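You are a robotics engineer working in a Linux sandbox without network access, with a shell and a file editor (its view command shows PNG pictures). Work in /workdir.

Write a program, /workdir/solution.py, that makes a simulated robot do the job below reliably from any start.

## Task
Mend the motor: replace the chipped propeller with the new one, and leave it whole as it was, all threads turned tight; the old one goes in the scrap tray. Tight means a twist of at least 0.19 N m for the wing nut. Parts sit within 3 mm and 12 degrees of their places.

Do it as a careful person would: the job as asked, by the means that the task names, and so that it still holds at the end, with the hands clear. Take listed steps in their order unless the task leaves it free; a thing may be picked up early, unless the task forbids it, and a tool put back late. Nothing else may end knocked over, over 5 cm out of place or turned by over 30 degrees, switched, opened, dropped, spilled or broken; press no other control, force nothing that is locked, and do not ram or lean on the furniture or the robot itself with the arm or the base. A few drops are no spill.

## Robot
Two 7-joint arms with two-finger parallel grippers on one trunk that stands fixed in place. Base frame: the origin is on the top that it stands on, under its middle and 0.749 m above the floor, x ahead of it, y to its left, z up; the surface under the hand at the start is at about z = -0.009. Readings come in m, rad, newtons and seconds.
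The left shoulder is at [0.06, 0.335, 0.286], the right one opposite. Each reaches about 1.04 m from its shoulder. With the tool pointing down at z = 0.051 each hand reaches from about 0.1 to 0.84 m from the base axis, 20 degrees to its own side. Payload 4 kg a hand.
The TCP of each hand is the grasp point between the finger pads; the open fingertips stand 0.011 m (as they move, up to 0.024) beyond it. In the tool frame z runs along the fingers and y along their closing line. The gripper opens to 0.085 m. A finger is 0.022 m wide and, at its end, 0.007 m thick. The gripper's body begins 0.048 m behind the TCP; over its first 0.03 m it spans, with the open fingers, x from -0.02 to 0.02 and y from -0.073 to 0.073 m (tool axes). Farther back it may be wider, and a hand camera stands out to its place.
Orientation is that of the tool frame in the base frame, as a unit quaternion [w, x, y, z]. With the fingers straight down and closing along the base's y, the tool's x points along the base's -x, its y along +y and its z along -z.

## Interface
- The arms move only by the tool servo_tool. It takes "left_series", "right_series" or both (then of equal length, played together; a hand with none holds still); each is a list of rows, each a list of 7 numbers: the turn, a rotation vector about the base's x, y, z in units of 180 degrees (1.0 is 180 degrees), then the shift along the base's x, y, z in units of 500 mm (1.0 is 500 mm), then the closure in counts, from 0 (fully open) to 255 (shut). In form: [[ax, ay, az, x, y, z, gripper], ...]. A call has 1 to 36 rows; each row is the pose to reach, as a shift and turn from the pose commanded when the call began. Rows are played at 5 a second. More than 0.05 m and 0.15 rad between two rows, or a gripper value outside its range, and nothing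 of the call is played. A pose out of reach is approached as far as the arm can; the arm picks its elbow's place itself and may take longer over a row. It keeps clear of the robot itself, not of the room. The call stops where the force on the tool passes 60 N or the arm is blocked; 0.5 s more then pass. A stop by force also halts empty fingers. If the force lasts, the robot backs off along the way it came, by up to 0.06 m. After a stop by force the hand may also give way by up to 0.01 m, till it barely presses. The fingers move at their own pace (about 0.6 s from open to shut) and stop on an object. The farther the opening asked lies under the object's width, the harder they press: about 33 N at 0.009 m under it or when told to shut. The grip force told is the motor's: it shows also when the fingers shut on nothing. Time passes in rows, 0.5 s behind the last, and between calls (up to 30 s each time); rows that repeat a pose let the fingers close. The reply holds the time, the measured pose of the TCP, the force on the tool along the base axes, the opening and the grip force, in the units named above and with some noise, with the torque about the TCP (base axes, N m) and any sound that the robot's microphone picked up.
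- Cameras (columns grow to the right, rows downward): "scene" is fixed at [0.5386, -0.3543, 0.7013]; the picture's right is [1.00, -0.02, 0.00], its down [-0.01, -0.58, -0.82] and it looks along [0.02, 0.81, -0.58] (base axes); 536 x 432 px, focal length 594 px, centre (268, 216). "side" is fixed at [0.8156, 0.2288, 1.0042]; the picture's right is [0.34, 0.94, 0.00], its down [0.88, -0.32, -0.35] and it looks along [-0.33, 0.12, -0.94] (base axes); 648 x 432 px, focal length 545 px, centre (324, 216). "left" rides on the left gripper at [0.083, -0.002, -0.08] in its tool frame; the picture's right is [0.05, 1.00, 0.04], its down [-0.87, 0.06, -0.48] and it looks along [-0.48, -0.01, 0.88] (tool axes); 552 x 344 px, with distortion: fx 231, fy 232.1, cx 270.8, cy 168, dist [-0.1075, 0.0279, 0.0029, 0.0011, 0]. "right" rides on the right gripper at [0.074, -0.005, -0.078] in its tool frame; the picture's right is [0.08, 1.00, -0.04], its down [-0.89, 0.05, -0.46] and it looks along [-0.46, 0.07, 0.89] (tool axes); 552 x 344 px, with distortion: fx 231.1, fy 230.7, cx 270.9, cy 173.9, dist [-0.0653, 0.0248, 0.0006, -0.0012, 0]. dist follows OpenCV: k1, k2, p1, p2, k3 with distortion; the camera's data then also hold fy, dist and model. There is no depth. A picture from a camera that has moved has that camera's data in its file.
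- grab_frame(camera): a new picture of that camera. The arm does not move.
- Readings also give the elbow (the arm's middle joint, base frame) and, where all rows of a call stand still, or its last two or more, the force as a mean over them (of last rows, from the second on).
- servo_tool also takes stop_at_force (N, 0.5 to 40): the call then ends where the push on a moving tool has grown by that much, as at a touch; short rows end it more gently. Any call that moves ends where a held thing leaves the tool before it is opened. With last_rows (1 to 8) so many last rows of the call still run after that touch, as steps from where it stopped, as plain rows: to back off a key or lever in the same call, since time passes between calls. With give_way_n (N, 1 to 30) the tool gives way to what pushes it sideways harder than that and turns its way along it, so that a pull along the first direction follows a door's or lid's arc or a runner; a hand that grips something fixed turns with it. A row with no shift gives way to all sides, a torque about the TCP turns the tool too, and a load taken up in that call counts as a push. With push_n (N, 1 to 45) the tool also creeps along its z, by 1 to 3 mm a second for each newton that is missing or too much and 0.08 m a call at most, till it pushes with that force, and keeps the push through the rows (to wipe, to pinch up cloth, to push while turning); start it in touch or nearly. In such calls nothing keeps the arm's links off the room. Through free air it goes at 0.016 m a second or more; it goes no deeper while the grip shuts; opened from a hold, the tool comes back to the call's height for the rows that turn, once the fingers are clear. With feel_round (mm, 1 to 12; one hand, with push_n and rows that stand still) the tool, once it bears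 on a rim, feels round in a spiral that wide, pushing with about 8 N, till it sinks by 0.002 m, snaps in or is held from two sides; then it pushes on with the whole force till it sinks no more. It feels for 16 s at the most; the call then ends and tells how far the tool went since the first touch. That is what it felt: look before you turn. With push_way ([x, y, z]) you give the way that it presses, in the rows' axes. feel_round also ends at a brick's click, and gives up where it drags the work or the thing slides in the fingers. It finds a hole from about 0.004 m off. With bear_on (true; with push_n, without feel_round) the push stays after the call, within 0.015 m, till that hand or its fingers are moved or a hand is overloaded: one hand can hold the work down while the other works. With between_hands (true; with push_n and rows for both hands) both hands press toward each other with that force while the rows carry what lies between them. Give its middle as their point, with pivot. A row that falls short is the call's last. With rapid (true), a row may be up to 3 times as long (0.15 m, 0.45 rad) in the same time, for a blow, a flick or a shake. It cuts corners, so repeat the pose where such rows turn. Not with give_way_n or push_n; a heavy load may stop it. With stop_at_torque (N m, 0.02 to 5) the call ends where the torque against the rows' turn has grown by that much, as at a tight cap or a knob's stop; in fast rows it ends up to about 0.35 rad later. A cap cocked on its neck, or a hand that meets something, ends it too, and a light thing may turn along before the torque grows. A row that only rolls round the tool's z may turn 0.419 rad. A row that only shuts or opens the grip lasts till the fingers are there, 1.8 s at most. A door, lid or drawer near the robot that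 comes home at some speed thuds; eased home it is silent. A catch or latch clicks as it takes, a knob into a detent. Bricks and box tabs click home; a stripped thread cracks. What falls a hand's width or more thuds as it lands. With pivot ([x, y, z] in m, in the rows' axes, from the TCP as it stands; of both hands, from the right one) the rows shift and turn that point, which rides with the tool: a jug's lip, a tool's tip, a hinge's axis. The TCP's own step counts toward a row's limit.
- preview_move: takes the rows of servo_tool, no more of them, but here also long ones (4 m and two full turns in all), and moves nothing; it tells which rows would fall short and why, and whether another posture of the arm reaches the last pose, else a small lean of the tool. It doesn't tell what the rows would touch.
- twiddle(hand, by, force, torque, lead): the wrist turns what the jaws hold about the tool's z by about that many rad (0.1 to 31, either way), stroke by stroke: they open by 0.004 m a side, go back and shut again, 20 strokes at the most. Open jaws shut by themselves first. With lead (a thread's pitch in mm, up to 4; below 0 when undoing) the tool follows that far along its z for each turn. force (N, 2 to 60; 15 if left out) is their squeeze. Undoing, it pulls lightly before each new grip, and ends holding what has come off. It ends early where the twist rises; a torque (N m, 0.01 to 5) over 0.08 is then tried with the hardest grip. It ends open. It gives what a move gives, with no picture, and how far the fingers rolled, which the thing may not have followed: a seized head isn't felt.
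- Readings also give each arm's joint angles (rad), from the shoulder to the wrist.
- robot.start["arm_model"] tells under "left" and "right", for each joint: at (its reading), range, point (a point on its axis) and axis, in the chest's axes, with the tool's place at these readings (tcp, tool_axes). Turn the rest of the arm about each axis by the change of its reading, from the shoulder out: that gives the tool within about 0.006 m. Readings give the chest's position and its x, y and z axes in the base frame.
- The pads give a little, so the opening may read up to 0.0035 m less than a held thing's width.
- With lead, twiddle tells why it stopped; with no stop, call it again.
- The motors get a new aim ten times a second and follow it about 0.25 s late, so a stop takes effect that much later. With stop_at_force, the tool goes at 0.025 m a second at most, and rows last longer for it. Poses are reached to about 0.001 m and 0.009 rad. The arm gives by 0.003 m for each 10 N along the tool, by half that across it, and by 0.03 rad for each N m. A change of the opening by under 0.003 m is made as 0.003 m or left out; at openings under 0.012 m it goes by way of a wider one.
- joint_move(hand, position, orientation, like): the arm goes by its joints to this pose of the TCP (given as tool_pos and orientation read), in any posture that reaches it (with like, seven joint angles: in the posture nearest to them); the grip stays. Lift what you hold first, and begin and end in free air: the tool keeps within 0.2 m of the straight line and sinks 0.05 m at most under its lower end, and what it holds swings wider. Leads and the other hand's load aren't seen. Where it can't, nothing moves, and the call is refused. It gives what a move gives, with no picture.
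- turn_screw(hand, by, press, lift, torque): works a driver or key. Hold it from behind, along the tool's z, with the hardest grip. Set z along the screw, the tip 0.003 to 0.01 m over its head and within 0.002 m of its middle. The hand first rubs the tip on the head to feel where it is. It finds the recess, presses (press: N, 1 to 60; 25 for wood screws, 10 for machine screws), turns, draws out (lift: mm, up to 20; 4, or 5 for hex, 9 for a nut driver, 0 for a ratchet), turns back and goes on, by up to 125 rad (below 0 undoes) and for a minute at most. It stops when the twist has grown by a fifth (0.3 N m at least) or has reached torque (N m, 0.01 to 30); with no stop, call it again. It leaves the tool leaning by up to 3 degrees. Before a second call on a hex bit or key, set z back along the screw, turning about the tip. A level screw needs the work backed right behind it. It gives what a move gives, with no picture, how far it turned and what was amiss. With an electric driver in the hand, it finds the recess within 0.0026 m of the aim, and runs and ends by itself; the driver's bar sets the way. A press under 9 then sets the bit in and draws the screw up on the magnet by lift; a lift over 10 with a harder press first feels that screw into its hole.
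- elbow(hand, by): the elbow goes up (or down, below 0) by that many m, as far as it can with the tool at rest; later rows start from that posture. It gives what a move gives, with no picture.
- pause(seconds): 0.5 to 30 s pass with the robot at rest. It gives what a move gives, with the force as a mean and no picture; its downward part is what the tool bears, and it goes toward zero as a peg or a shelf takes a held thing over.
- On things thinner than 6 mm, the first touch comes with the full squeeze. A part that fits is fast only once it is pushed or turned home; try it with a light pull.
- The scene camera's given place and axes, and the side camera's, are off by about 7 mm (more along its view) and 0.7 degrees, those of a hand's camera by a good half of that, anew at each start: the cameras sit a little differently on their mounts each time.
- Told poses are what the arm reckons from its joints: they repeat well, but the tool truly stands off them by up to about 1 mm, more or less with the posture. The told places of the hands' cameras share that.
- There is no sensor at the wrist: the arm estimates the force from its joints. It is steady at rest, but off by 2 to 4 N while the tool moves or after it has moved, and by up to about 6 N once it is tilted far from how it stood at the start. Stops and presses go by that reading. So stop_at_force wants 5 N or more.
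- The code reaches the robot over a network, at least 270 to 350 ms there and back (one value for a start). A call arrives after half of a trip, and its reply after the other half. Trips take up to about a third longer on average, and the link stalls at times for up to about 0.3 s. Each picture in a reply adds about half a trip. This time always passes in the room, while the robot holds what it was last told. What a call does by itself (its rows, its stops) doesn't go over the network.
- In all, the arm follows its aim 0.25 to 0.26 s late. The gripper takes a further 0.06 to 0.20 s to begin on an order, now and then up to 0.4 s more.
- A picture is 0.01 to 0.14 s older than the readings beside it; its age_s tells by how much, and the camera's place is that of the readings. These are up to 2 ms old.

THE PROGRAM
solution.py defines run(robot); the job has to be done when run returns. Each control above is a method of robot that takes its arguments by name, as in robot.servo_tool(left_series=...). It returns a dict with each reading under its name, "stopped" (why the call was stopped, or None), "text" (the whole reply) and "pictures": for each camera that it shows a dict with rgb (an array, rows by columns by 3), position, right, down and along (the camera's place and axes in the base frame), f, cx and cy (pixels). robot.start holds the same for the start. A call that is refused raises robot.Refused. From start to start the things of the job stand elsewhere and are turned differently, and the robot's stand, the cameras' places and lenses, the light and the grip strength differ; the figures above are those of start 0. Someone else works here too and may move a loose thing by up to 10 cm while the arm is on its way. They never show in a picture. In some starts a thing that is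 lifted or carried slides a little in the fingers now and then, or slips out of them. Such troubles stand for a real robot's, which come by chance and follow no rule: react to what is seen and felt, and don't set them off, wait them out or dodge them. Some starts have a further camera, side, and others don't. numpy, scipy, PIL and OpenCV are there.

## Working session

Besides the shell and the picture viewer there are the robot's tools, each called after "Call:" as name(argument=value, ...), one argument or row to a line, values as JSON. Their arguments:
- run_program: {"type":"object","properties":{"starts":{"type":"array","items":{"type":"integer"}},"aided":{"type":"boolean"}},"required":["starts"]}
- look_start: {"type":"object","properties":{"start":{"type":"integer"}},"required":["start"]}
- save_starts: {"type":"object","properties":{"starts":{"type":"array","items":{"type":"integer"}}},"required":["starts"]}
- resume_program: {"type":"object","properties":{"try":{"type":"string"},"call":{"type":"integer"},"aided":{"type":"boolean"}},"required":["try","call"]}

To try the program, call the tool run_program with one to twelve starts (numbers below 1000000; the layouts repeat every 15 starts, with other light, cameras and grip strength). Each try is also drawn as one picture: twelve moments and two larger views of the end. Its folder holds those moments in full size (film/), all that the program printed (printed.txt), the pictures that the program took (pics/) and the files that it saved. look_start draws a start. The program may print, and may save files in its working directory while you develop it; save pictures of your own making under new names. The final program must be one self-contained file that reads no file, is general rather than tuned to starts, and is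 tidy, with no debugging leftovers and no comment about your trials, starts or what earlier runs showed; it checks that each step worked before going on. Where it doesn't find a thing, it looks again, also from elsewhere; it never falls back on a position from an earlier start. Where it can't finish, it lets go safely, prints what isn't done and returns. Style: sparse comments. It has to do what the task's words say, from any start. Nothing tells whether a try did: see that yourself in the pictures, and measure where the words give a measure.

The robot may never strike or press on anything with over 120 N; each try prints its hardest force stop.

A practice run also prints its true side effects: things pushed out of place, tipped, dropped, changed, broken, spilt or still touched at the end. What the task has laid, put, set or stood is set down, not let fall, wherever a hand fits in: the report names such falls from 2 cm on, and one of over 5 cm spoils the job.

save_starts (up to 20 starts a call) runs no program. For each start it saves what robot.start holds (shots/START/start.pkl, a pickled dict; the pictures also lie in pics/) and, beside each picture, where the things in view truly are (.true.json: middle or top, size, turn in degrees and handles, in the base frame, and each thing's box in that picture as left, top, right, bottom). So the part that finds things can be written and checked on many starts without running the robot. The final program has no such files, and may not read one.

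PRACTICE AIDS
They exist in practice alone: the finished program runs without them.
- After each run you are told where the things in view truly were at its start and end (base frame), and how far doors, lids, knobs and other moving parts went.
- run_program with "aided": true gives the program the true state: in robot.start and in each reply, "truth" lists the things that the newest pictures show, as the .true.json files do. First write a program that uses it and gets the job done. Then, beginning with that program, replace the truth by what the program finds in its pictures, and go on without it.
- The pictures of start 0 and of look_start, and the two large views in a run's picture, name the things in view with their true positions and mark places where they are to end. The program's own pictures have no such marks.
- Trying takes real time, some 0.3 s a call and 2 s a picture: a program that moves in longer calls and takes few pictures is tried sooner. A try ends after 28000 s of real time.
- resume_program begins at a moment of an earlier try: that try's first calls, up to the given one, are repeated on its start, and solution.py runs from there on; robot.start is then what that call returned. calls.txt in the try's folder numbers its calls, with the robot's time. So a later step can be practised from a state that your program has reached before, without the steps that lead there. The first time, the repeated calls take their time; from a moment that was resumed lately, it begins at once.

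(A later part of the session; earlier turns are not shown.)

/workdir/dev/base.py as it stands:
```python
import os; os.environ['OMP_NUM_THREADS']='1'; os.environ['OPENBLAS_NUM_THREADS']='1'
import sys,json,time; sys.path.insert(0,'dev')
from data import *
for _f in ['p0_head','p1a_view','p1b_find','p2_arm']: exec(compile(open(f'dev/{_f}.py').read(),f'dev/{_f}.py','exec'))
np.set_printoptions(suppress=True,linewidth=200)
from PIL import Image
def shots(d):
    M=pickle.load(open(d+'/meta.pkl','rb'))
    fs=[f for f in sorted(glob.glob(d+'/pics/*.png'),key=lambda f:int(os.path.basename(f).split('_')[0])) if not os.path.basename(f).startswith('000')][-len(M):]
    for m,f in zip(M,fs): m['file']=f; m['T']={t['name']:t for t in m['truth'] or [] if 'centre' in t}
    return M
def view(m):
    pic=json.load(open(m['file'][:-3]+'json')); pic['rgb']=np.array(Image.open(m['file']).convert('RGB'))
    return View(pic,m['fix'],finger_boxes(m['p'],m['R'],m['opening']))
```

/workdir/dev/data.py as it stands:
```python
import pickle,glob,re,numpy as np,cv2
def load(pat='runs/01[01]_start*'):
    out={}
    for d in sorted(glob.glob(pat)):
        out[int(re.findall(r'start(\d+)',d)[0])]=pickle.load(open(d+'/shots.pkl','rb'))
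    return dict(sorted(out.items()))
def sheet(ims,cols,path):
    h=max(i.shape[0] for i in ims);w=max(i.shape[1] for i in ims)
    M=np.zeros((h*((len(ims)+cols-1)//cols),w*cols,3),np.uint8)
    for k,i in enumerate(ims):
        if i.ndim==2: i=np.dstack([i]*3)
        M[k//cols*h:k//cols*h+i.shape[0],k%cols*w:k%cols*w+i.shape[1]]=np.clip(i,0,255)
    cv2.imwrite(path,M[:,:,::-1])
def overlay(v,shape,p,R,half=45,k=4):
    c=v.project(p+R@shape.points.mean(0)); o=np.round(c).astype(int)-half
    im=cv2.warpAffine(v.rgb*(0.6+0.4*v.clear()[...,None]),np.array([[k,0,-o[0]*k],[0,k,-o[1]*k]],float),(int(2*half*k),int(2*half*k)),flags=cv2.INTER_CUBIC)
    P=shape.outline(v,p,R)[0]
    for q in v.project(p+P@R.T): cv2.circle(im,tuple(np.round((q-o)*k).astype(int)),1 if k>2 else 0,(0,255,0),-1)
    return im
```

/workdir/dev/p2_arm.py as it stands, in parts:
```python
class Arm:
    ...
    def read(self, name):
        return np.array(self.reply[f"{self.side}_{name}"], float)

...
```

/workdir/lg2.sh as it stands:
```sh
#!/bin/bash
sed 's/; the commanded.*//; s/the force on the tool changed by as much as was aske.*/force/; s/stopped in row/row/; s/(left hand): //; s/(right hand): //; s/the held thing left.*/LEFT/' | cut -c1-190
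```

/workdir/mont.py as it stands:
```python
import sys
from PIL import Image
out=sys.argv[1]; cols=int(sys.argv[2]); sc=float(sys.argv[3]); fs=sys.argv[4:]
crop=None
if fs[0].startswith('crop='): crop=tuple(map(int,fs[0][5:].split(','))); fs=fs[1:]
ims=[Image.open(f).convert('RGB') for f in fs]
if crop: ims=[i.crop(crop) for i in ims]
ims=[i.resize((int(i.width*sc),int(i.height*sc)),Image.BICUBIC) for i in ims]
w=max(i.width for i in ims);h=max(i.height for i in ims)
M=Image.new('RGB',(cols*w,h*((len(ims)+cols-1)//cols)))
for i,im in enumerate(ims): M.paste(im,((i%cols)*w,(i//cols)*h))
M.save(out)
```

```bash
cd /workdir; sed -n '/== put/,/DROPPED/p' runs/030_start115/log.txt | ./lg2.sh | head -12 | cut -c1-170; python3 - <<'E'
exec(open('dev/base.py').read())
M=shots('runs/030_start115')
os.system('python3 mont.py v/m.png 4 0.7 '+' '.join(m['file'] for m in M[10:18]))
E
```

```text
== put chipped propeller
   go t=495.5 p [0.5809 0.4651 0.1732] err [-0.1  0.3  0.6] yaw 152.8 roll -0.73 lean [  0.1 -27.2] F [ 2.8  1.7 -0.4] Mz -0.06 open 0.0516  
   go t=497.7 p [0.6138 0.5418 0.172 ] err [ 0.2  0.5 -0.6] yaw 148.1 roll -0.92 lean [ -0.  -26.9] F [1.6 0.  1.7] Mz -0.07 open 0.0516  
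tray scrap tray #10 [0.6088 0.5473 0.0016] yaw 49.6 tilt 0.0 score 0.15 ERR [10.8 -8.7  0.6] yaw -4.4 tilt 0
   go t=542.8 p [0.2383 0.5963 0.1728] err [0.6 0.1 0.2] yaw -22.5 roll 1.77 lean [  0.2 -26.9] F [ 1.8 -0.5 -1.9] Mz 0.08 open 0.0516  
tray scrap tray #17 [0.2552 0.5874 0.0016] yaw 52.4 tilt 0.0 score 0.06 ERR [-342.8   31.4    0.6] yaw -1.6 tilt 0
   go t=580.9 p [0.3637 0.7584 0.1731] err [ 0.2 -0.   0.5] yaw -129.6 roll -0.08 lean [ -0.1 -26.9] F [1.7 1.2 0.9] Mz 0.2 open 0.0516  
tray scrap tray #24 [0.3587 0.7525 0.0016] yaw 126.0 tilt 0.0 score 0.14 ERR [-239.3  196.5    0.6] yaw 72.0 tilt 0
   go t=639.4 p [0.6321 0.5082 0.2167] err [0. 0. 0.] yaw -153.1 roll 0.17 lean [  0.1 -17.7] F [ 1.3  2.9 -0.2] Mz 0.16 open 0.0  ['left hand out of reach, approached as
   DROPPED t=639.4 p [0.6321 0.5082 0.2167] err [0. 0. 0.] yaw -153.1 roll 0.17 lean [  0.1 -17.7] F [ 1.3  2.9 -0.2] Mz 0.16 open 0.0  ['left hand out of reach, approach
== put chipped propeller
   go t=686.9 p [0.5954 0.5246 0.1727] err [-0.1 -0.1  0.1] yaw -148.3 roll 0.21 lean [-14.1  -3.8] F [0.9 1.5 0.1] Mz -0.05 open 0.0513  
```

View /workdir/v/m.png

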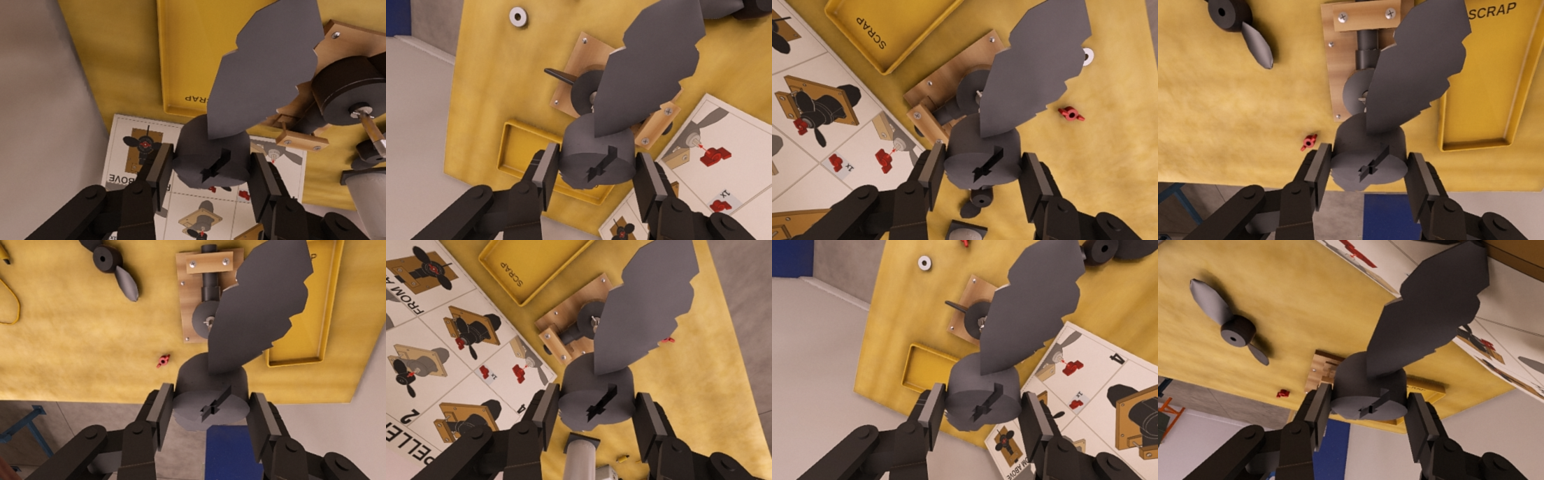

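```bash
cd /workdir && ls && ls dev && cat build.sh && wc -l dev/p*.py && cat dev/p0_head.py dev/p1a_view.py
```

```text
__pycache__
build.sh
dev
ev.sh
leaf.py
lg.sh
lg2.sh
lg3.sh
mont.py
pics
runs
shots
solution.py
start0
summ.py
v
_e.py
base.py
c1.py
cal.pkl
data.py
dbg.py
e1.py
e2.py
e3.py
e4.py
e5.py
e6.py
e7.py
ed.py
fitnut.py
fitprop.py
ik.py
lib0.py
p0_head.py
p1a_view.py
p1b_find.py
p2_arm.py
p3_job.bak1
p3_job.bak2
p3_job.py
prop.pkl
t_a.py
t_b.py
t_cal.py
t_free.py
t_hand.py
t_lay.py
t_lie.py
t_motor.py
t_part.py
t_peak.py
t_red.py
t_reg.py
t_wash.py
x1.py
x2.py
x3.py
x4.py
x5.py
x6.py
#!/bin/bash
cd /workdir
if [ "$1" = final ]; then cat dev/p0_head.py dev/p1a_view.py dev/p1b_find.py dev/p2_arm.py dev/p3_job.py | grep -v '#D$' > solution.py
else cat dev/p0_head.py dev/p1a_view.py dev/p1b_find.py dev/p2_arm.py dev/dbg.py dev/p3_job.py $1 > solution.py; fi
python3 -m py_compile solution.py && wc -l solution.py
   73 dev/p0_head.py
  185 dev/p1a_view.py
  214 dev/p1b_find.py
  132 dev/p2_arm.py
  733 dev/p3_job.py
 1337 total
"""Replace the chipped propeller: nut and washer off, propellers changed, washer and nut back on."""
from collections import namedtuple
from contextlib import suppress

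import cv2
import numpy as np
from scipy import ndimage
from scipy.optimize import least_squares
from scipy.spatial.transform import Rotation

PI = np.pi
UP = np.array([0.0, 0.0, 1.0])
DOWN = np.diag([-1.0, 1.0, -1.0])


class Failed(Exception):
    """A step that cannot be finished."""


class Lost(Exception):
    """A part is not in the fingers, or not where it was taken to be."""


def turn(vector):
    return Rotation.from_rotvec(vector).as_matrix()


def turn_vector(matrix):
    return Rotation.from_matrix(matrix).as_rotvec()


def rz(angle):
    return turn([0, 0, angle])


def wrap(angle, period=2 * PI):
    return (angle + period / 2) % period - period / 2


def at(xy, z):
    return np.array([xy[0], xy[1], z], float)


def heading(angle):
    return np.array([np.cos(angle), np.sin(angle), 0.0])


def bearing(vector):
    return np.arctan2(vector[1], vector[0])


def span(a, b):
    return np.hypot(a[0] - b[0], a[1] - b[1])


def swing(a, b):
    """The shortest turn that takes the unit vector a to b."""
    axis = np.cross(a, b)
    size = np.linalg.norm(axis)
    return turn(axis / max(size, 1e-12) * np.arctan2(size, np.dot(a, b)))


def split(R):
    """A tool orientation as a yaw and the lean that remains."""
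    yaw = bearing((swing(R[:, 2], -UP) @ R @ DOWN)[:, 0])
    return yaw, turn_vector(rz(-yaw) @ R @ DOWN)


def tool(yaw, lean=0.0):
    """Fingers down, leaning about their closing line; the wrist moves toward heading(yaw)."""
    return rz(yaw) @ turn([0, lean, 0]) @ DOWN


class View:
    """A picture with its camera; fix is the shift and turn of the camera on its mount."""

    def __init__(self, picture, fix=np.zeros(6), fingers=()):
        self.rgb = cv2.GaussianBlur(picture["rgb"].astype(np.float32), (0, 0), 0.6)
        self.size = np.array(self.rgb.shape[1::-1])
        self.focal = np.array([picture["f"], picture.get("fy", picture["f"])])
        self.centre = np.array([picture["cx"], picture["cy"]]) - 0.5
        self.dist = np.array(picture.get("dist", np.zeros(5)), float)
        axes = np.column_stack([picture["right"], picture["down"], picture["along"]])
        self.told = np.array(picture["position"], float), Rotation.from_matrix(axes).as_matrix()
        self.fingers = fingers
        self.correct(fix)

    def correct(self, fix):
        self.eye = self.told[0] + self.told[1] @ fix[:3]
        self.axes = self.told[1] @ turn(fix[3:])

    def project(self, points):
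        local = (np.asarray(points) - self.eye) @ self.axes
        x, y = np.moveaxis(local[..., :2] / np.maximum(local[..., 2:], 1e-3), -1, 0)
        k1, k2, p1, p2, k3 = self.dist
        r2 = np.minimum(x * x + y * y, 3.5)
        radial = 1 + r2 * (k1 + r2 * (k2 + r2 * k3))
        near = r2 < 3.5
        u = x * radial + near * (2 * p1 * x * y + p2 * (r2 + 2 * x * x))
        v = y * radial + near * (2 * p2 * x * y + p1 * (r2 + 2 * y * y))
        return np.stack([u, v], -1) * self.focal + self.centre

    def ray(self, pixel):
        flat = ((np.asarray(pixel, float) - self.centre) / self.focal).reshape(1, 1, 2)
        flat = cv2.undistortPointsIter(flat, np.eye(3), self.dist, None, None, (cv2.TERM_CRITERIA_COUNT, 30, 0))
        ray = self.axes @ np.append(flat.ravel(), 1.0)
        return ray / np.linalg.norm(ray)

    def on_level(self, pixel, z):
        ray = self.ray(pixel)
        return self.eye + ray * (z - self.eye[2]) / min(ray[2], -1e-3)

    def sample(self, pixels, image=None):
        image = self.rgb if image is None else image
        grid = np.clip(pixels, -9, 9999).astype(np.float32).reshape(len(pixels), -1, 2)
        values = cv2.remap(image, grid, None, cv2.INTER_LINEAR, borderMode=cv2.BORDER_REPLICATE)
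        return values.reshape(pixels.shape[:-1] + image.shape[2:])

    def clear(self):
        """The pixels that the hand's own fingers do not cover."""
        mask = np.zeros(self.rgb.shape[:2], np.float32)
        mask[3:-3, 3:-3] = 1
        for corners in self.fingers:
            pixels = np.clip(self.project(corners), -3000, 3000)
            cv2.fillConvexPoly(mask, cv2.convexHull(np.round(pixels).astype(np.int32)), 0)
        return mask

    def sees(self, pixels):
        return self.sample(pixels, self.clear()) > 0.99

    def plan(self, centre, half, cell):
        """The picture redrawn on a level grid (rows along x), with where it is valid and the grid."""
        steps = np.arange(-round(half / cell), round(half / cell) + 1) * cell
        grid = centre + np.stack(np.broadcast_arrays(steps[:, None], steps[None, :], 0.0), -1)
        pixels = self.project(grid)
        return self.sample(pixels), self.sees(pixels), grid


def redness(rgb):
    return np.log((rgb[..., 0] + 12) / (np.maximum(rgb[..., 1], 0.8 * rgb[..., 2]) + 12))


def ring(radius, z, count=40):
    angles = np.arange(count) * 2 * PI / count
    return np.column_stack([radius * np.cos(angles), radius * np.sin(angles), np.full(count, z)])


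def box(xs, ys, zs):
    return np.array([[x, y, z] for x in xs for y in ys for z in zs], float)


def bevelled(xs, ys, zs, bevel):
    inner = [(low + bevel, high - bevel) for low, high in (xs, ys, zs)]
    return np.vstack([box(xs, inner[1], inner[2]), box(inner[0], ys, inner[2]), box(inner[0], inner[1], zs)])


class Shape:
    """A part as convex pieces and as rims (points, facing) seen from one side, about its middle."""

    def __init__(self, pieces, rims=(), tint=None):
        self.points = np.vstack([*pieces, *(points for points, _ in rims)])
        self.height = np.ptp(self.points[:, 2])
        self.points[:, 2] -= self.height / 2
        groups = np.split(np.arange(len(self.points)),
                          np.cumsum([len(p) for p in pieces] + [len(p) for p, _ in rims])[:-1])
        self.pieces = groups[:len(pieces)]
        self.rims = list(zip(groups[len(pieces):], (facing for _, facing in rims)))
        self.tint = tint

    def hulls(self, view, p, R):
        pixels = view.project(p + self.points @ R.T)
        return pixels, [piece[cv2.convexHull(pixels[piece].astype(np.float32), returnPoints=False).ravel()]
                        for piece in self.pieces]

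    def outline(self, view, p, R, spacing=1.5):
        """Points on the visible edges, their normals in the picture, and which of them bound the part."""
        pixels, hulls = self.hulls(view, p, R)
        toward = (view.eye - p) @ R[:, 2] / np.linalg.norm(view.eye - p)
        loops = hulls + [rim for rim, facing in self.rims if facing * toward > 0.3]
        sides = [pixels[np.roll(loop, -1)] - pixels[loop] for loop in loops]
        normals = [side[:, ::-1] * [1, -1] / (np.linalg.norm(side, axis=1)[:, None] + 1e-9) for side in sides]
        samples = []
        for k, loop in enumerate(loops):
            along = np.append(0, np.cumsum(np.linalg.norm(sides[k], axis=1)))
            count = int(np.clip(along[-1] / spacing, 12, 150))
            place = np.interp((np.arange(count) + 0.5) / count * along[-1], along, np.arange(len(along)))
            edge = np.minimum(place.astype(int), len(loop) - 1)
            part = (place - edge)[:, None]
            spot = pixels[loop[edge]] + part * sides[k][edge]
            points = (1 - part) * self.points[loop[edge]] + part * self.points[np.roll(loop, -1)[edge]]
            keep = np.ones(count, bool)
            for other in range(len(hulls)) if k < len(hulls) else ():
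                if other != k:
                    beyond = spot @ normals[other].T - np.sum(pixels[hulls[other]] * normals[other], 1)
                    keep &= beyond.max(1) > 1.0
            samples.append((points[keep], normals[k][edge][keep], np.full(keep.sum(), k < len(hulls))))
        return [np.concatenate(column) for column in zip(*samples)]


class Edges:
    """The picture's edges that lie within reach pixels of a shape's outline."""

    def __init__(self, view, shape, p, R, reach):
        points, normals, outer = shape.outline(view, p, R)
        pixels = view.project(p + points @ R.T)
        offsets = np.arange(-reach - 1, reach + 1.01, 0.5)
        colours = view.sample(pixels[:, None] + offsets[:, None] * normals[:, None])
        slope = np.linalg.norm(colours[:, 2:] - colours[:, :-2], axis=2)
        if shape.tint:
            tint = shape.tint(colours)
            fall = ndimage.maximum_filter1d(tint[:, :-2] - tint[:, 2:], 5, axis=1)
            slope *= np.where(outer[:, None], np.clip(fall / 0.06, 0.02, 1), 1)
        offsets = offsets[2:-2]
        before, here, after = slope[:, :-2], slope[:, 1:-1], slope[:, 2:]
        peaks = here * ((here >= before) & (here > after))
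        best = np.argmax(np.sqrt(peaks) * np.exp(-0.5 * (offsets / reach) ** 2), axis=1)
        pick = np.arange(len(best)), best
        shift = 0.25 * (after - before)[pick] / np.maximum((2 * here - before - after)[pick], 1e-6)
        contrast = peaks[pick] / (0.08 * colours.mean((1, 2)) + 3)
        self.view, self.points, self.normals, self.outer = view, points, normals, outer
        self.seen = view.sees(pixels)
        self.pixels = pixels + (offsets[best] + np.clip(shift, -0.3, 0.3))[:, None] * normals
        self.weight = self.seen * contrast ** 2 / (1 + contrast ** 2)

    def gaps(self, p, R):
        return np.sum((self.view.project(p + self.points @ R.T) - self.pixels) * self.normals, 1)

    def errors(self, p, R, scale):
        gaps = self.gaps(p, R)
        return gaps * np.sqrt(self.weight / (1 + (gaps / scale) ** 2))

    def score(self, p, R):
        """The share of the outline in view that lies on a clear edge."""
        return np.sum(self.weight * np.exp(-0.5 * (self.gaps(p, R) / 0.7) ** 2)) / max(
            self.seen.sum(), 0.5 * len(self.seen))


def tip_length(width):
    """How far the fingertips stand beyond the TCP at an opening."""
    return np.sqrt(0.0571 ** 2 - (width / 2 - 0.0058) ** 2) - 0.0332


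def tip_droop(R, width):
    """How far the fingertips' lowest corner lies under their middle."""
    return np.abs(R[2, :2]) @ [0.011, width / 2 + 0.007]


def finger_boxes(p, R, width):
    half, tip = width / 2, tip_length(width)
    boxes = [box((-0.022, 0.022), (-0.08, 0.08), (-0.075, -0.045))]
    for side in (-1, 1):
        boxes.append(box((-0.0125, 0.0125), (side * (half - 0.001), side * (half + 0.009)), (-0.03, tip + 0.0015)))
        boxes.append(np.vstack([box((-0.015, 0.015), (side * (half + 0.004), side * (half + 0.018)), (tip - 0.015,)),
                                box((-0.022, 0.022), (side * (half - 0.002), side * (half + 0.035)), (tip - 0.04,)),
                                box((-0.022, 0.022), (0, side * 0.08), (-0.06,))]))
    return [p + corners @ R.T for corners in boxes]
```

```bash
cd /workdir && cat dev/p1b_find.py dev/p2_arm.py
```

```text
def millimetres(*pieces):
    return [np.vstack(piece) / 1000 for piece in pieces]


WING = bevelled((9.3, 21.8), (-2.9, 2.9), (3.3, 21), 1.25)
BOSS = [ring(10.4, 0), ring(10.8, 0.4), ring(10.8, 14.7), ring(10.4, 15.1)]
BLADE = np.array([(22, -10.1, 9.5), (49.6, -20.9, 10.8), (75.2, -23.4, 13.3), (90.5, -19.4, 14.7),
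                  (98.6, -10.6, 17.5), (97.5, -4.6, 17.8), (89.7, 6, 19.5), (76.1, 14.8, 20.9),
                  (59.8, 18, 22.5), (46.3, 18.3, 23.1), (22.2, 10.9, 24.2)])
HUB = [ring(26, 0), ring(26, 25.3), ring(21, 34)]
SLOT = box((-0.025, 0.025), (-0.0025, 0.0025), (0,))[[0, 1, 3, 2]]
OPPOSITE = [-1, -1, 1]
NUT = Shape(millimetres(BOSS, WING, WING * OPPOSITE), [(ring(0.0052, 0.0151), 1), (ring(0.0052, 0), -1)], redness)
PROPELLER = Shape(millimetres(HUB, BLADE, BLADE * OPPOSITE),
                  [(ring(0.0051, 0.034), 1), (ring(0.021, 0.034), 1), (ring(0.0255, 0), -1), (SLOT, -1)])
WASHER = Shape(millimetres([ring(13, 0), ring(14, 1), ring(14, 8), ring(13, 9)]),
               [(ring(0.0052, 0.009), 1), (ring(0.0139, 0.008), 1), (ring(0.0052, 0), -1), (ring(0.0139, 0.001), -1)])
TRAY = Shape([np.vstack([box((-0.065, 0.065), (-0.125, 0.125), (0.019, 0.022)),
                         box((-0.062, 0.062), (-0.122, 0.122), (0,))])])

# Heights over the bench of the propeller's seat, the washer's, the nut's and the shaft's end.
PROPELLER_SEAT, WASHER_SEAT, NUT_SEAT, SHAFT_END = 0.070, 0.104, 0.113, 0.125
PITCH = 0.0015

Pose = namedtuple("Pose", "p R score", defaults=[0.0])
LEVEL = np.array([0.01, 0.01, 1e-5, 1e-5, 1e-5, 0.2])
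ON_SHAFT = np.array([0.0003, 0.0003, 0.004, 1e-5, 1e-5, 0.2])
SLID = np.array([0.00015, 0.00015, 0.004, 1e-5, 1e-5, 0.2])
IN_HAND = np.array([0.003, 0.0005, 0.002, 0.01, 0.1, 0.1])
LOOSE = np.array([0.01, 0.01, 0.005, 0.2, 0.2, 0.2])


def turns_of(count, tips=(0,)):
    """Turns spread over half a circle, each after each tipping about x."""
    return [rz(k * PI / count) @ turn([tip, 0, 0]) for tip in tips for k in range(count)]


def tilt_of(pose):
    return np.arccos(np.clip(pose.R[2, 2], -1, 1))


def is_flat(pose):
    return abs(pose.R[2, 2]) > 0.9999


def yaw_of(pose):
    return bearing(pose.R[:, 0])


def fit(shape, views, guess, slack, reaches=(6, 4, 2.5, 2), frame=np.eye(3)):
    """Lay a shape's outline on the pictures' edges; slack is the doubt in its shift and turn along frame."""
    def pose(x):
        x = x * slack
        return guess.p + frame @ x[:3], turn(frame @ x[3:]) @ guess.R

    def errors(x):
        p, R = pose(x)
        return np.concatenate([e.errors(p, R, reach / 2) for e in edges] + [x])

    x = np.zeros(6)
    for reach in reaches:
        edges = [Edges(view, shape, *pose(x), reach) for view in views]
        x = least_squares(errors, x, max_nfev=4).x
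    showing = max(sum(min(1, 2 * e.seen.mean()) for e in edges), np.ceil(0.6 * len(views)))
    return Pose(*pose(x), sum(e.score(*pose(x)) for e in edges) / showing)


def best_fit(shape, views, guesses, slack, frame=np.eye(3)):
    rough = sorted((fit(shape, views, guess, slack, (6, 3), frame) for guess in guesses), key=lambda f: -f.score)
    fine = [fit(shape, views, guess, slack, (4, 2.5, 2, 2), frame) for guess in rough[:3]]
    return max(fine, key=lambda f: f.score, default=Pose(np.zeros(3), np.eye(3)))


def red_spots(view, z):
    """Red patches of about the nut's size, as (pixel, point on the level z)."""
    red, spots = redness(view.rgb) * view.clear(), []
    for level in (0.45, 0.6, 0.8):
        mask = cv2.morphologyEx((red > level).astype(np.uint8), cv2.MORPH_CLOSE, np.ones((3, 3), np.uint8))
        count, labels, stats, centres = cv2.connectedComponentsWithStats(mask)
        for k in np.flatnonzero(stats[1:, cv2.CC_STAT_AREA] > 12) + 1:
            p = view.on_level(centres[k], z)
            depth = (p - view.eye) @ view.axes[:, 2]
            area = stats[k, cv2.CC_STAT_AREA] * depth ** 3 / np.linalg.norm(p - view.eye) / np.prod(view.focal)
            if 1.2e-4 < area < 1.5e-3 and all(span(p, other) > 0.025 for _, other in spots):
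                if np.percentile(red[labels == k], 75) > level + 0.1:
                    spots.append((centres[k], p))
    return spots


def motor_places(views):
    """Where a red patch stands on something dark, the likeliest first."""
    z = NUT_SEAT + 0.005
    body = np.vstack([ring(0.022, -0.04, 12), ring(0.03, -0.07, 12)])
    spots = []
    for k, view in enumerate(views):
        bright = np.percentile(view.rgb.max(2), 75)
        for _, p in red_spots(view, z):
            colours = view.sample(view.project(p + body))
            dark = np.mean((colours.max(1) < 0.7 * bright) & (redness(colours) < 0.3))
            if dark > 0.4 and np.hypot(*p[:2]) < 1.2:
                spots.append((k, p, dark))
    places = []
    for _, p, _ in spots:
        near = {k: (q, dark) for k, q, dark in spots if span(p, q) < 0.04}
        places.append((sum(dark ** 2 for _, dark in near.values()), np.mean([q for q, _ in near.values()], 0)))
    places = [p for _, p in sorted(places, key=lambda place: -place[0])]
    return [p for k, p in enumerate(places) if all(span(p, q) > 0.04 for q in places[:k])]


def motor_in(view, near):
    """The poses of the nut and of the propeller under it, if the picture shows them close to a point."""
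    for _, p in sorted(red_spots(view, near[2]), key=lambda spot: span(spot[1], near)):
        if span(p, near) < 0.06:
            nut = best_fit(NUT, [view], [Pose(p, R) for R in turns_of(6)], LEVEL)
            under = nut.p - 0.0375 * UP
            propeller = best_fit(PROPELLER, [view], [Pose(under, R) for R in turns_of(20)], ON_SHAFT)
            if nut.score > 0.35 and propeller.score > 0.25:
                return nut, propeller
    return None


def calibrate(views, nut, z_doubt, fix=None):
    """The hand camera's error on its mount and the nut's pose, from pictures of the nut from all round."""
    doubt = np.array([0.02, 0.02, z_doubt, 0.3, 0.004, 0.004, 0.006, 0.007, 0.007, 0.007])
    first = np.r_[nut.p, yaw_of(nut), np.zeros(6)]

    def apply(x):
        values = first + x * doubt
        for view in views:
            view.correct(values[4:])
        return values[:3], rz(values[3])

    def spot_errors(x):
        p, _ = apply(x)
        return np.concatenate([view.project(p) - pixel for view, pixel in spots] + [x])

    def edge_errors(x):
        p, R = apply(x)
        return np.concatenate([e.errors(p, R, reach / 2) for e in edges] + [x])

    if fix is None:
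        spots = [(view, pixel) for view in views for pixel, p in red_spots(view, nut.p[2]) if span(p, nut.p) < 0.04]
        x = least_squares(spot_errors, np.zeros(10), loss="soft_l1", f_scale=2).x
    else:
        x = np.r_[np.zeros(4), fix] / doubt
    for reach in (6, 4, 3, 2, 2):
        p, R = apply(x)
        edges = [Edges(view, NUT, p, R, reach) for view in views]
        x = least_squares(edge_errors, x, max_nfev=8).x
    p, R = apply(x)
    return (x * doubt)[4:], Pose(p, R, np.mean([e.score(p, R) for e in edges]))


def outline_peaks(shape, view, centre, half, cell, turns, count=4):
    """Places on a level where the picture's edges run like the shape's outline in one of the given turns."""
    image, valid, grid = view.plan(centre, half, cell)
    image = cv2.GaussianBlur(image, (0, 0), 1.2)
    gx, gy = np.gradient(image, axis=(0, 1))
    total = np.sum(gx * gx + gy * gy, 2) + (0.03 * image.mean(2) + 1) ** 2
    field = np.dstack([np.sum(gx * gx - gy * gy, 2), np.sum(2 * gx * gy, 2)]) * (valid / total)[..., None]
    radius = int(np.linalg.norm(shape.points, axis=1).max() / cell) + 3
    field = np.pad(field, ((radius, radius), (radius, radius), (0, 0))).astype(np.float32)
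    far = 200 * (view.eye - centre)
    cy, cx = radius + 0.5 + far[:2] / cell
    above = View({"rgb": np.zeros((1, 1, 3)), "position": far, "right": [0, 1, 0], "down": [1, 0, 0],
                  "along": -UP, "f": far[2] / cell, "cx": cx, "cy": cy})
    scores = []
    for R in turns:
        points, normals, _ = shape.outline(above, np.zeros(3), R, 1.0)
        columns, rows = np.round(above.project(points @ R.T)).astype(int).T
        ny, nx = normals.T
        pattern = np.zeros((2 * radius + 1, 2 * radius + 1, 2), np.float32)
        np.add.at(pattern, (rows, columns), np.column_stack([nx * nx - ny * ny, 2 * nx * ny]) / len(points))
        scores.append(cv2.matchTemplate(field, pattern, cv2.TM_CCORR))
    score, which = np.max(scores, 0), np.argmax(scores, 0)
    peaks = np.argwhere((score == ndimage.maximum_filter(score, radius // 2 | 1)) & (score > 0.12))
    peaks = sorted(map(tuple, peaks), key=lambda peak: -score[peak])[:count]
    return [Pose(grid[peak], turns[which[peak]], score[peak]) for peak in peaks]


def is_grey(shape, view, pose):
    colour = np.median(view.sample(view.project(pose.p + 0.75 * shape.points @ pose.R.T)), 0)
    return np.ptp(colour) < 0.42 * (colour.max() + 12)


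def sightings(shape, view, z):
    """Rough poses in which a picture may show a part whose middle is at about the height z."""
    centre, half = at(view.eye, z), 1.15 * (view.eye[2] - z)
    if shape is NUT:
        turns = turns_of(6, [0, PI / 2, -PI / 2, 2.5, -2.5])
        return [Pose(p, R) for _, p in red_spots(view, z) for R in turns]
    if shape is WASHER:
        return [pose for turns, count in (([np.eye(3)], 6), (turns_of(8, [PI / 2]), 6))
                for pose in outline_peaks(shape, view, centre, half, 0.0015, turns, count)
                if is_grey(shape, view, pose)]
    return [pose for peak in outline_peaks(shape, view, centre, half, 0.003, turns_of(24, [0, PI]), 3)
            for face in (0, PI) for pose in outline_peaks(shape, view, peak.p, 0.12, 0.003, turns_of(36, [face]), 1)]


def footprint(grid, pose, half_x, half_y):
    local = (grid - pose.p) @ rz(yaw_of(pose))
    return (np.abs(local[..., 0]) < half_x) & (np.abs(local[..., 1]) < half_y)


def bare_bench(image, sample):
    """The cells of a plan that are smooth and coloured like most of the sample's cells."""
    logs = np.log(cv2.GaussianBlur(image, (0, 0), 0.8) + 12)
    slope = np.linalg.norm(np.concatenate(np.gradient(logs, axis=(0, 1)), 2), axis=2)
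    usual = np.median(logs[sample], 0)
    light = np.mean(logs - usual, 2)
    hue = np.linalg.norm(logs - usual - light[..., None], axis=2)
    return (hue < 0.08 + 0.35 * np.std(usual)) & (np.abs(light) < 0.5) & (slope < 0.12)


class Arm:
    """One arm, moved in absolute poses."""

    def __init__(self, robot, side):
        self.robot, self.side, self.reply = robot, side, robot.start
        model = robot.start["arm_model"][side]
        joints = np.array(model["point"])
        self.shoulder = at(joints[0], joints[1][2]) + robot.start["chest position"]
        upper, fore = np.linalg.norm(joints[3] - joints[1]), np.linalg.norm(joints[5] - joints[3])
        self.hand = np.linalg.norm(model["tcp"] - joints[5])
        self.nearest = np.sqrt(upper ** 2 + fore ** 2 + 2 * upper * fore * np.cos(model["range"][3][1]))
        self.farthest = upper + fore - 0.01
        self.sense = np.sign(model["axis"][0][2])
        self.aim = self.p, self.R
        self.width = self.opening

    def read(self, name):
        return np.array(self.reply[f"{self.side}_{name}"], float)

    @property
    def p(self):
        return self.read("tool_pos")

    @property
    def R(self):
        return Rotation.from_quat(np.roll(self.read("orientation"), -1)).as_matrix()

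    @property
    def opening(self):
        return float(self.read("opening"))

    @property
    def tips(self):
        """The height of the fingertips' lowest corner."""
        return self.p[2] + tip_length(self.opening) * self.R[2, 2] - tip_droop(self.R, self.opening)

    def room(self, p, R):
        """How far a pose lies inside the arm's reach."""
        stretch = np.linalg.norm(p - self.hand * R[:, 2] - self.shoulder)
        return min(stretch - self.nearest, self.farthest - stretch)

    def slant(self, p):
        """The least tipping of an upright hand that brings p within reach."""
        axis = np.cross(UP, heading(bearing(p - self.shoulder)))
        tips = [turn(angle * axis) for angle in np.arange(0, 0.12, 0.005)]
        return next((tip for tip in tips if self.room(p, tip @ DOWN) > 0.004), tips[0])

    def mid_yaw(self, p):
        """The yaw at which the last joint is in the middle of its range."""
        return bearing(p - self.shoulder) + PI

    def roll(self, p, yaw):
        return wrap(yaw - self.mid_yaw(p))

    def roll_now(self):
        last_joint = self.read("joint angles")[6] * self.sense
        return last_joint + wrap(self.roll(self.aim[0], split(self.aim[1])[0]) - last_joint)

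    def play(self, poses, **options):
        """Play (position, orientation[, opening]) rows; returns why they were stopped."""
        for first in range(0, len(poses), 36):
            rows, (p0, R0) = [], self.aim
            for p, R, *width in poses[first:first + 36]:
                self.width = width[0] if width else self.width
                closure = np.clip(round(255 * (1 - self.width / 0.085)), 0, 255)
                rows.append([float(v) for v in (*turn_vector(R @ R0.T) / PI, *(p - p0) / 0.5, closure)])
            self.reply = self.robot.servo_tool(**{f"{self.side}_series": rows}, **options)
            stopped = self.reply["stopped"] or "out of reach" * ("out of reach" in self.reply["text"])
            if "row's line" in stopped:
                way = (p - p0) / np.linalg.norm(p - p0)
                self.aim = p0 + way * np.dot(self.p - p0, way), R if np.allclose(R, R0, atol=0.005) else self.R
            elif stopped or "push_n" in options:
                self.aim = self.p, self.R
            else:
                self.aim = p, R
            if stopped:
                return stopped
        return None

    def move(self, p, R=None, width=None, speed=0.2, rest=1, **options):
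        """Go straight to a pose, rolling the way that the last joint allows."""
        p0, R0 = self.aim
        R = R0 if R is None else R
        (yaw0, lean0), (yaw1, lean1) = split(R0), split(R)
        roll = self.roll_now() - wrap(self.mid_yaw(p) - self.mid_yaw(p0))
        yaw = wrap(yaw1 - yaw0)
        if abs(roll + yaw) > PI + 0.2:
            yaw = wrap(roll + yaw) - roll
        angle = abs(yaw) + np.linalg.norm(lean1 - lean0)
        count = int(np.ceil(max(np.linalg.norm(p - p0) / (0.2 * speed), angle / 0.14, 1)))
        parts = list(np.arange(1, count + 1) / count)
        if speed > 0.05:
            parts = [0.3 / count] + parts[:-1] + [1 - 0.3 / count, 1.0]
        self.width = self.width if width is None else width
        return self.play([(p0 + s * (p - p0), rz(yaw0 + s * yaw) @ turn(lean0 + s * (lean1 - lean0)) @ DOWN)
                          for s in parts + [1.0] * rest], **options)

    def spin(self, p, R):
        """Roll briskly about the tool's own axis into a pose close by."""
        roll = self.roll_now()
        angle = self.roll(p, split(R)[0]) - roll
        count = int(np.ceil(abs(angle) / 0.38))
        self.play([(p, R @ rz(angle * left)) for left in np.linspace(1, 0, count + 1)] + [(p, R)])

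    def settle(self, p, R, within=0.0005):
        """Go to a pose close by, and take up what the commanded pose has drifted."""
        for _ in range(3):
            if np.linalg.norm(p - self.p) < within and np.linalg.norm(turn_vector(R @ self.R.T)) < 0.04:
                break
            self.aim = 0.2 * self.aim[0] + 0.8 * self.p, self.aim[1]
            self.move(p, R, speed=0.025)

    def hang_over(self, place):
        """Go high over a place by the joints, so that the elbow ends straight up."""
        p, roll = at(place, 0.42), np.clip(self.roll_now(), -2.1, 2.1)
        R = tool(self.mid_yaw(p) + roll)
        like = np.array([self.sense * bearing(p - self.shoulder), 0.2, 0, 1.4, 0, 1.5, self.sense * roll])
        self.move(at(self.p, max(self.p[2], p[2])))
        with suppress(self.robot.Refused):
            self.reply = self.robot.joint_move(hand=self.side, position=p.tolist(), like=like.tolist(),
                                               orientation=np.roll(Rotation.from_matrix(R).as_quat(), 1).tolist())
            self.aim = (self.p, self.R) if self.reply["stopped"] else (p, R)
            show(self, 'JOINTS %s' % self.read('joint angles'))  #D
        self.move(p, R)

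    def step_aside(self):
        self.hang_over(self.shoulder + [0.3, 0, 0])

    def jaws(self, width):
        self.play([(*self.aim, width)])
```

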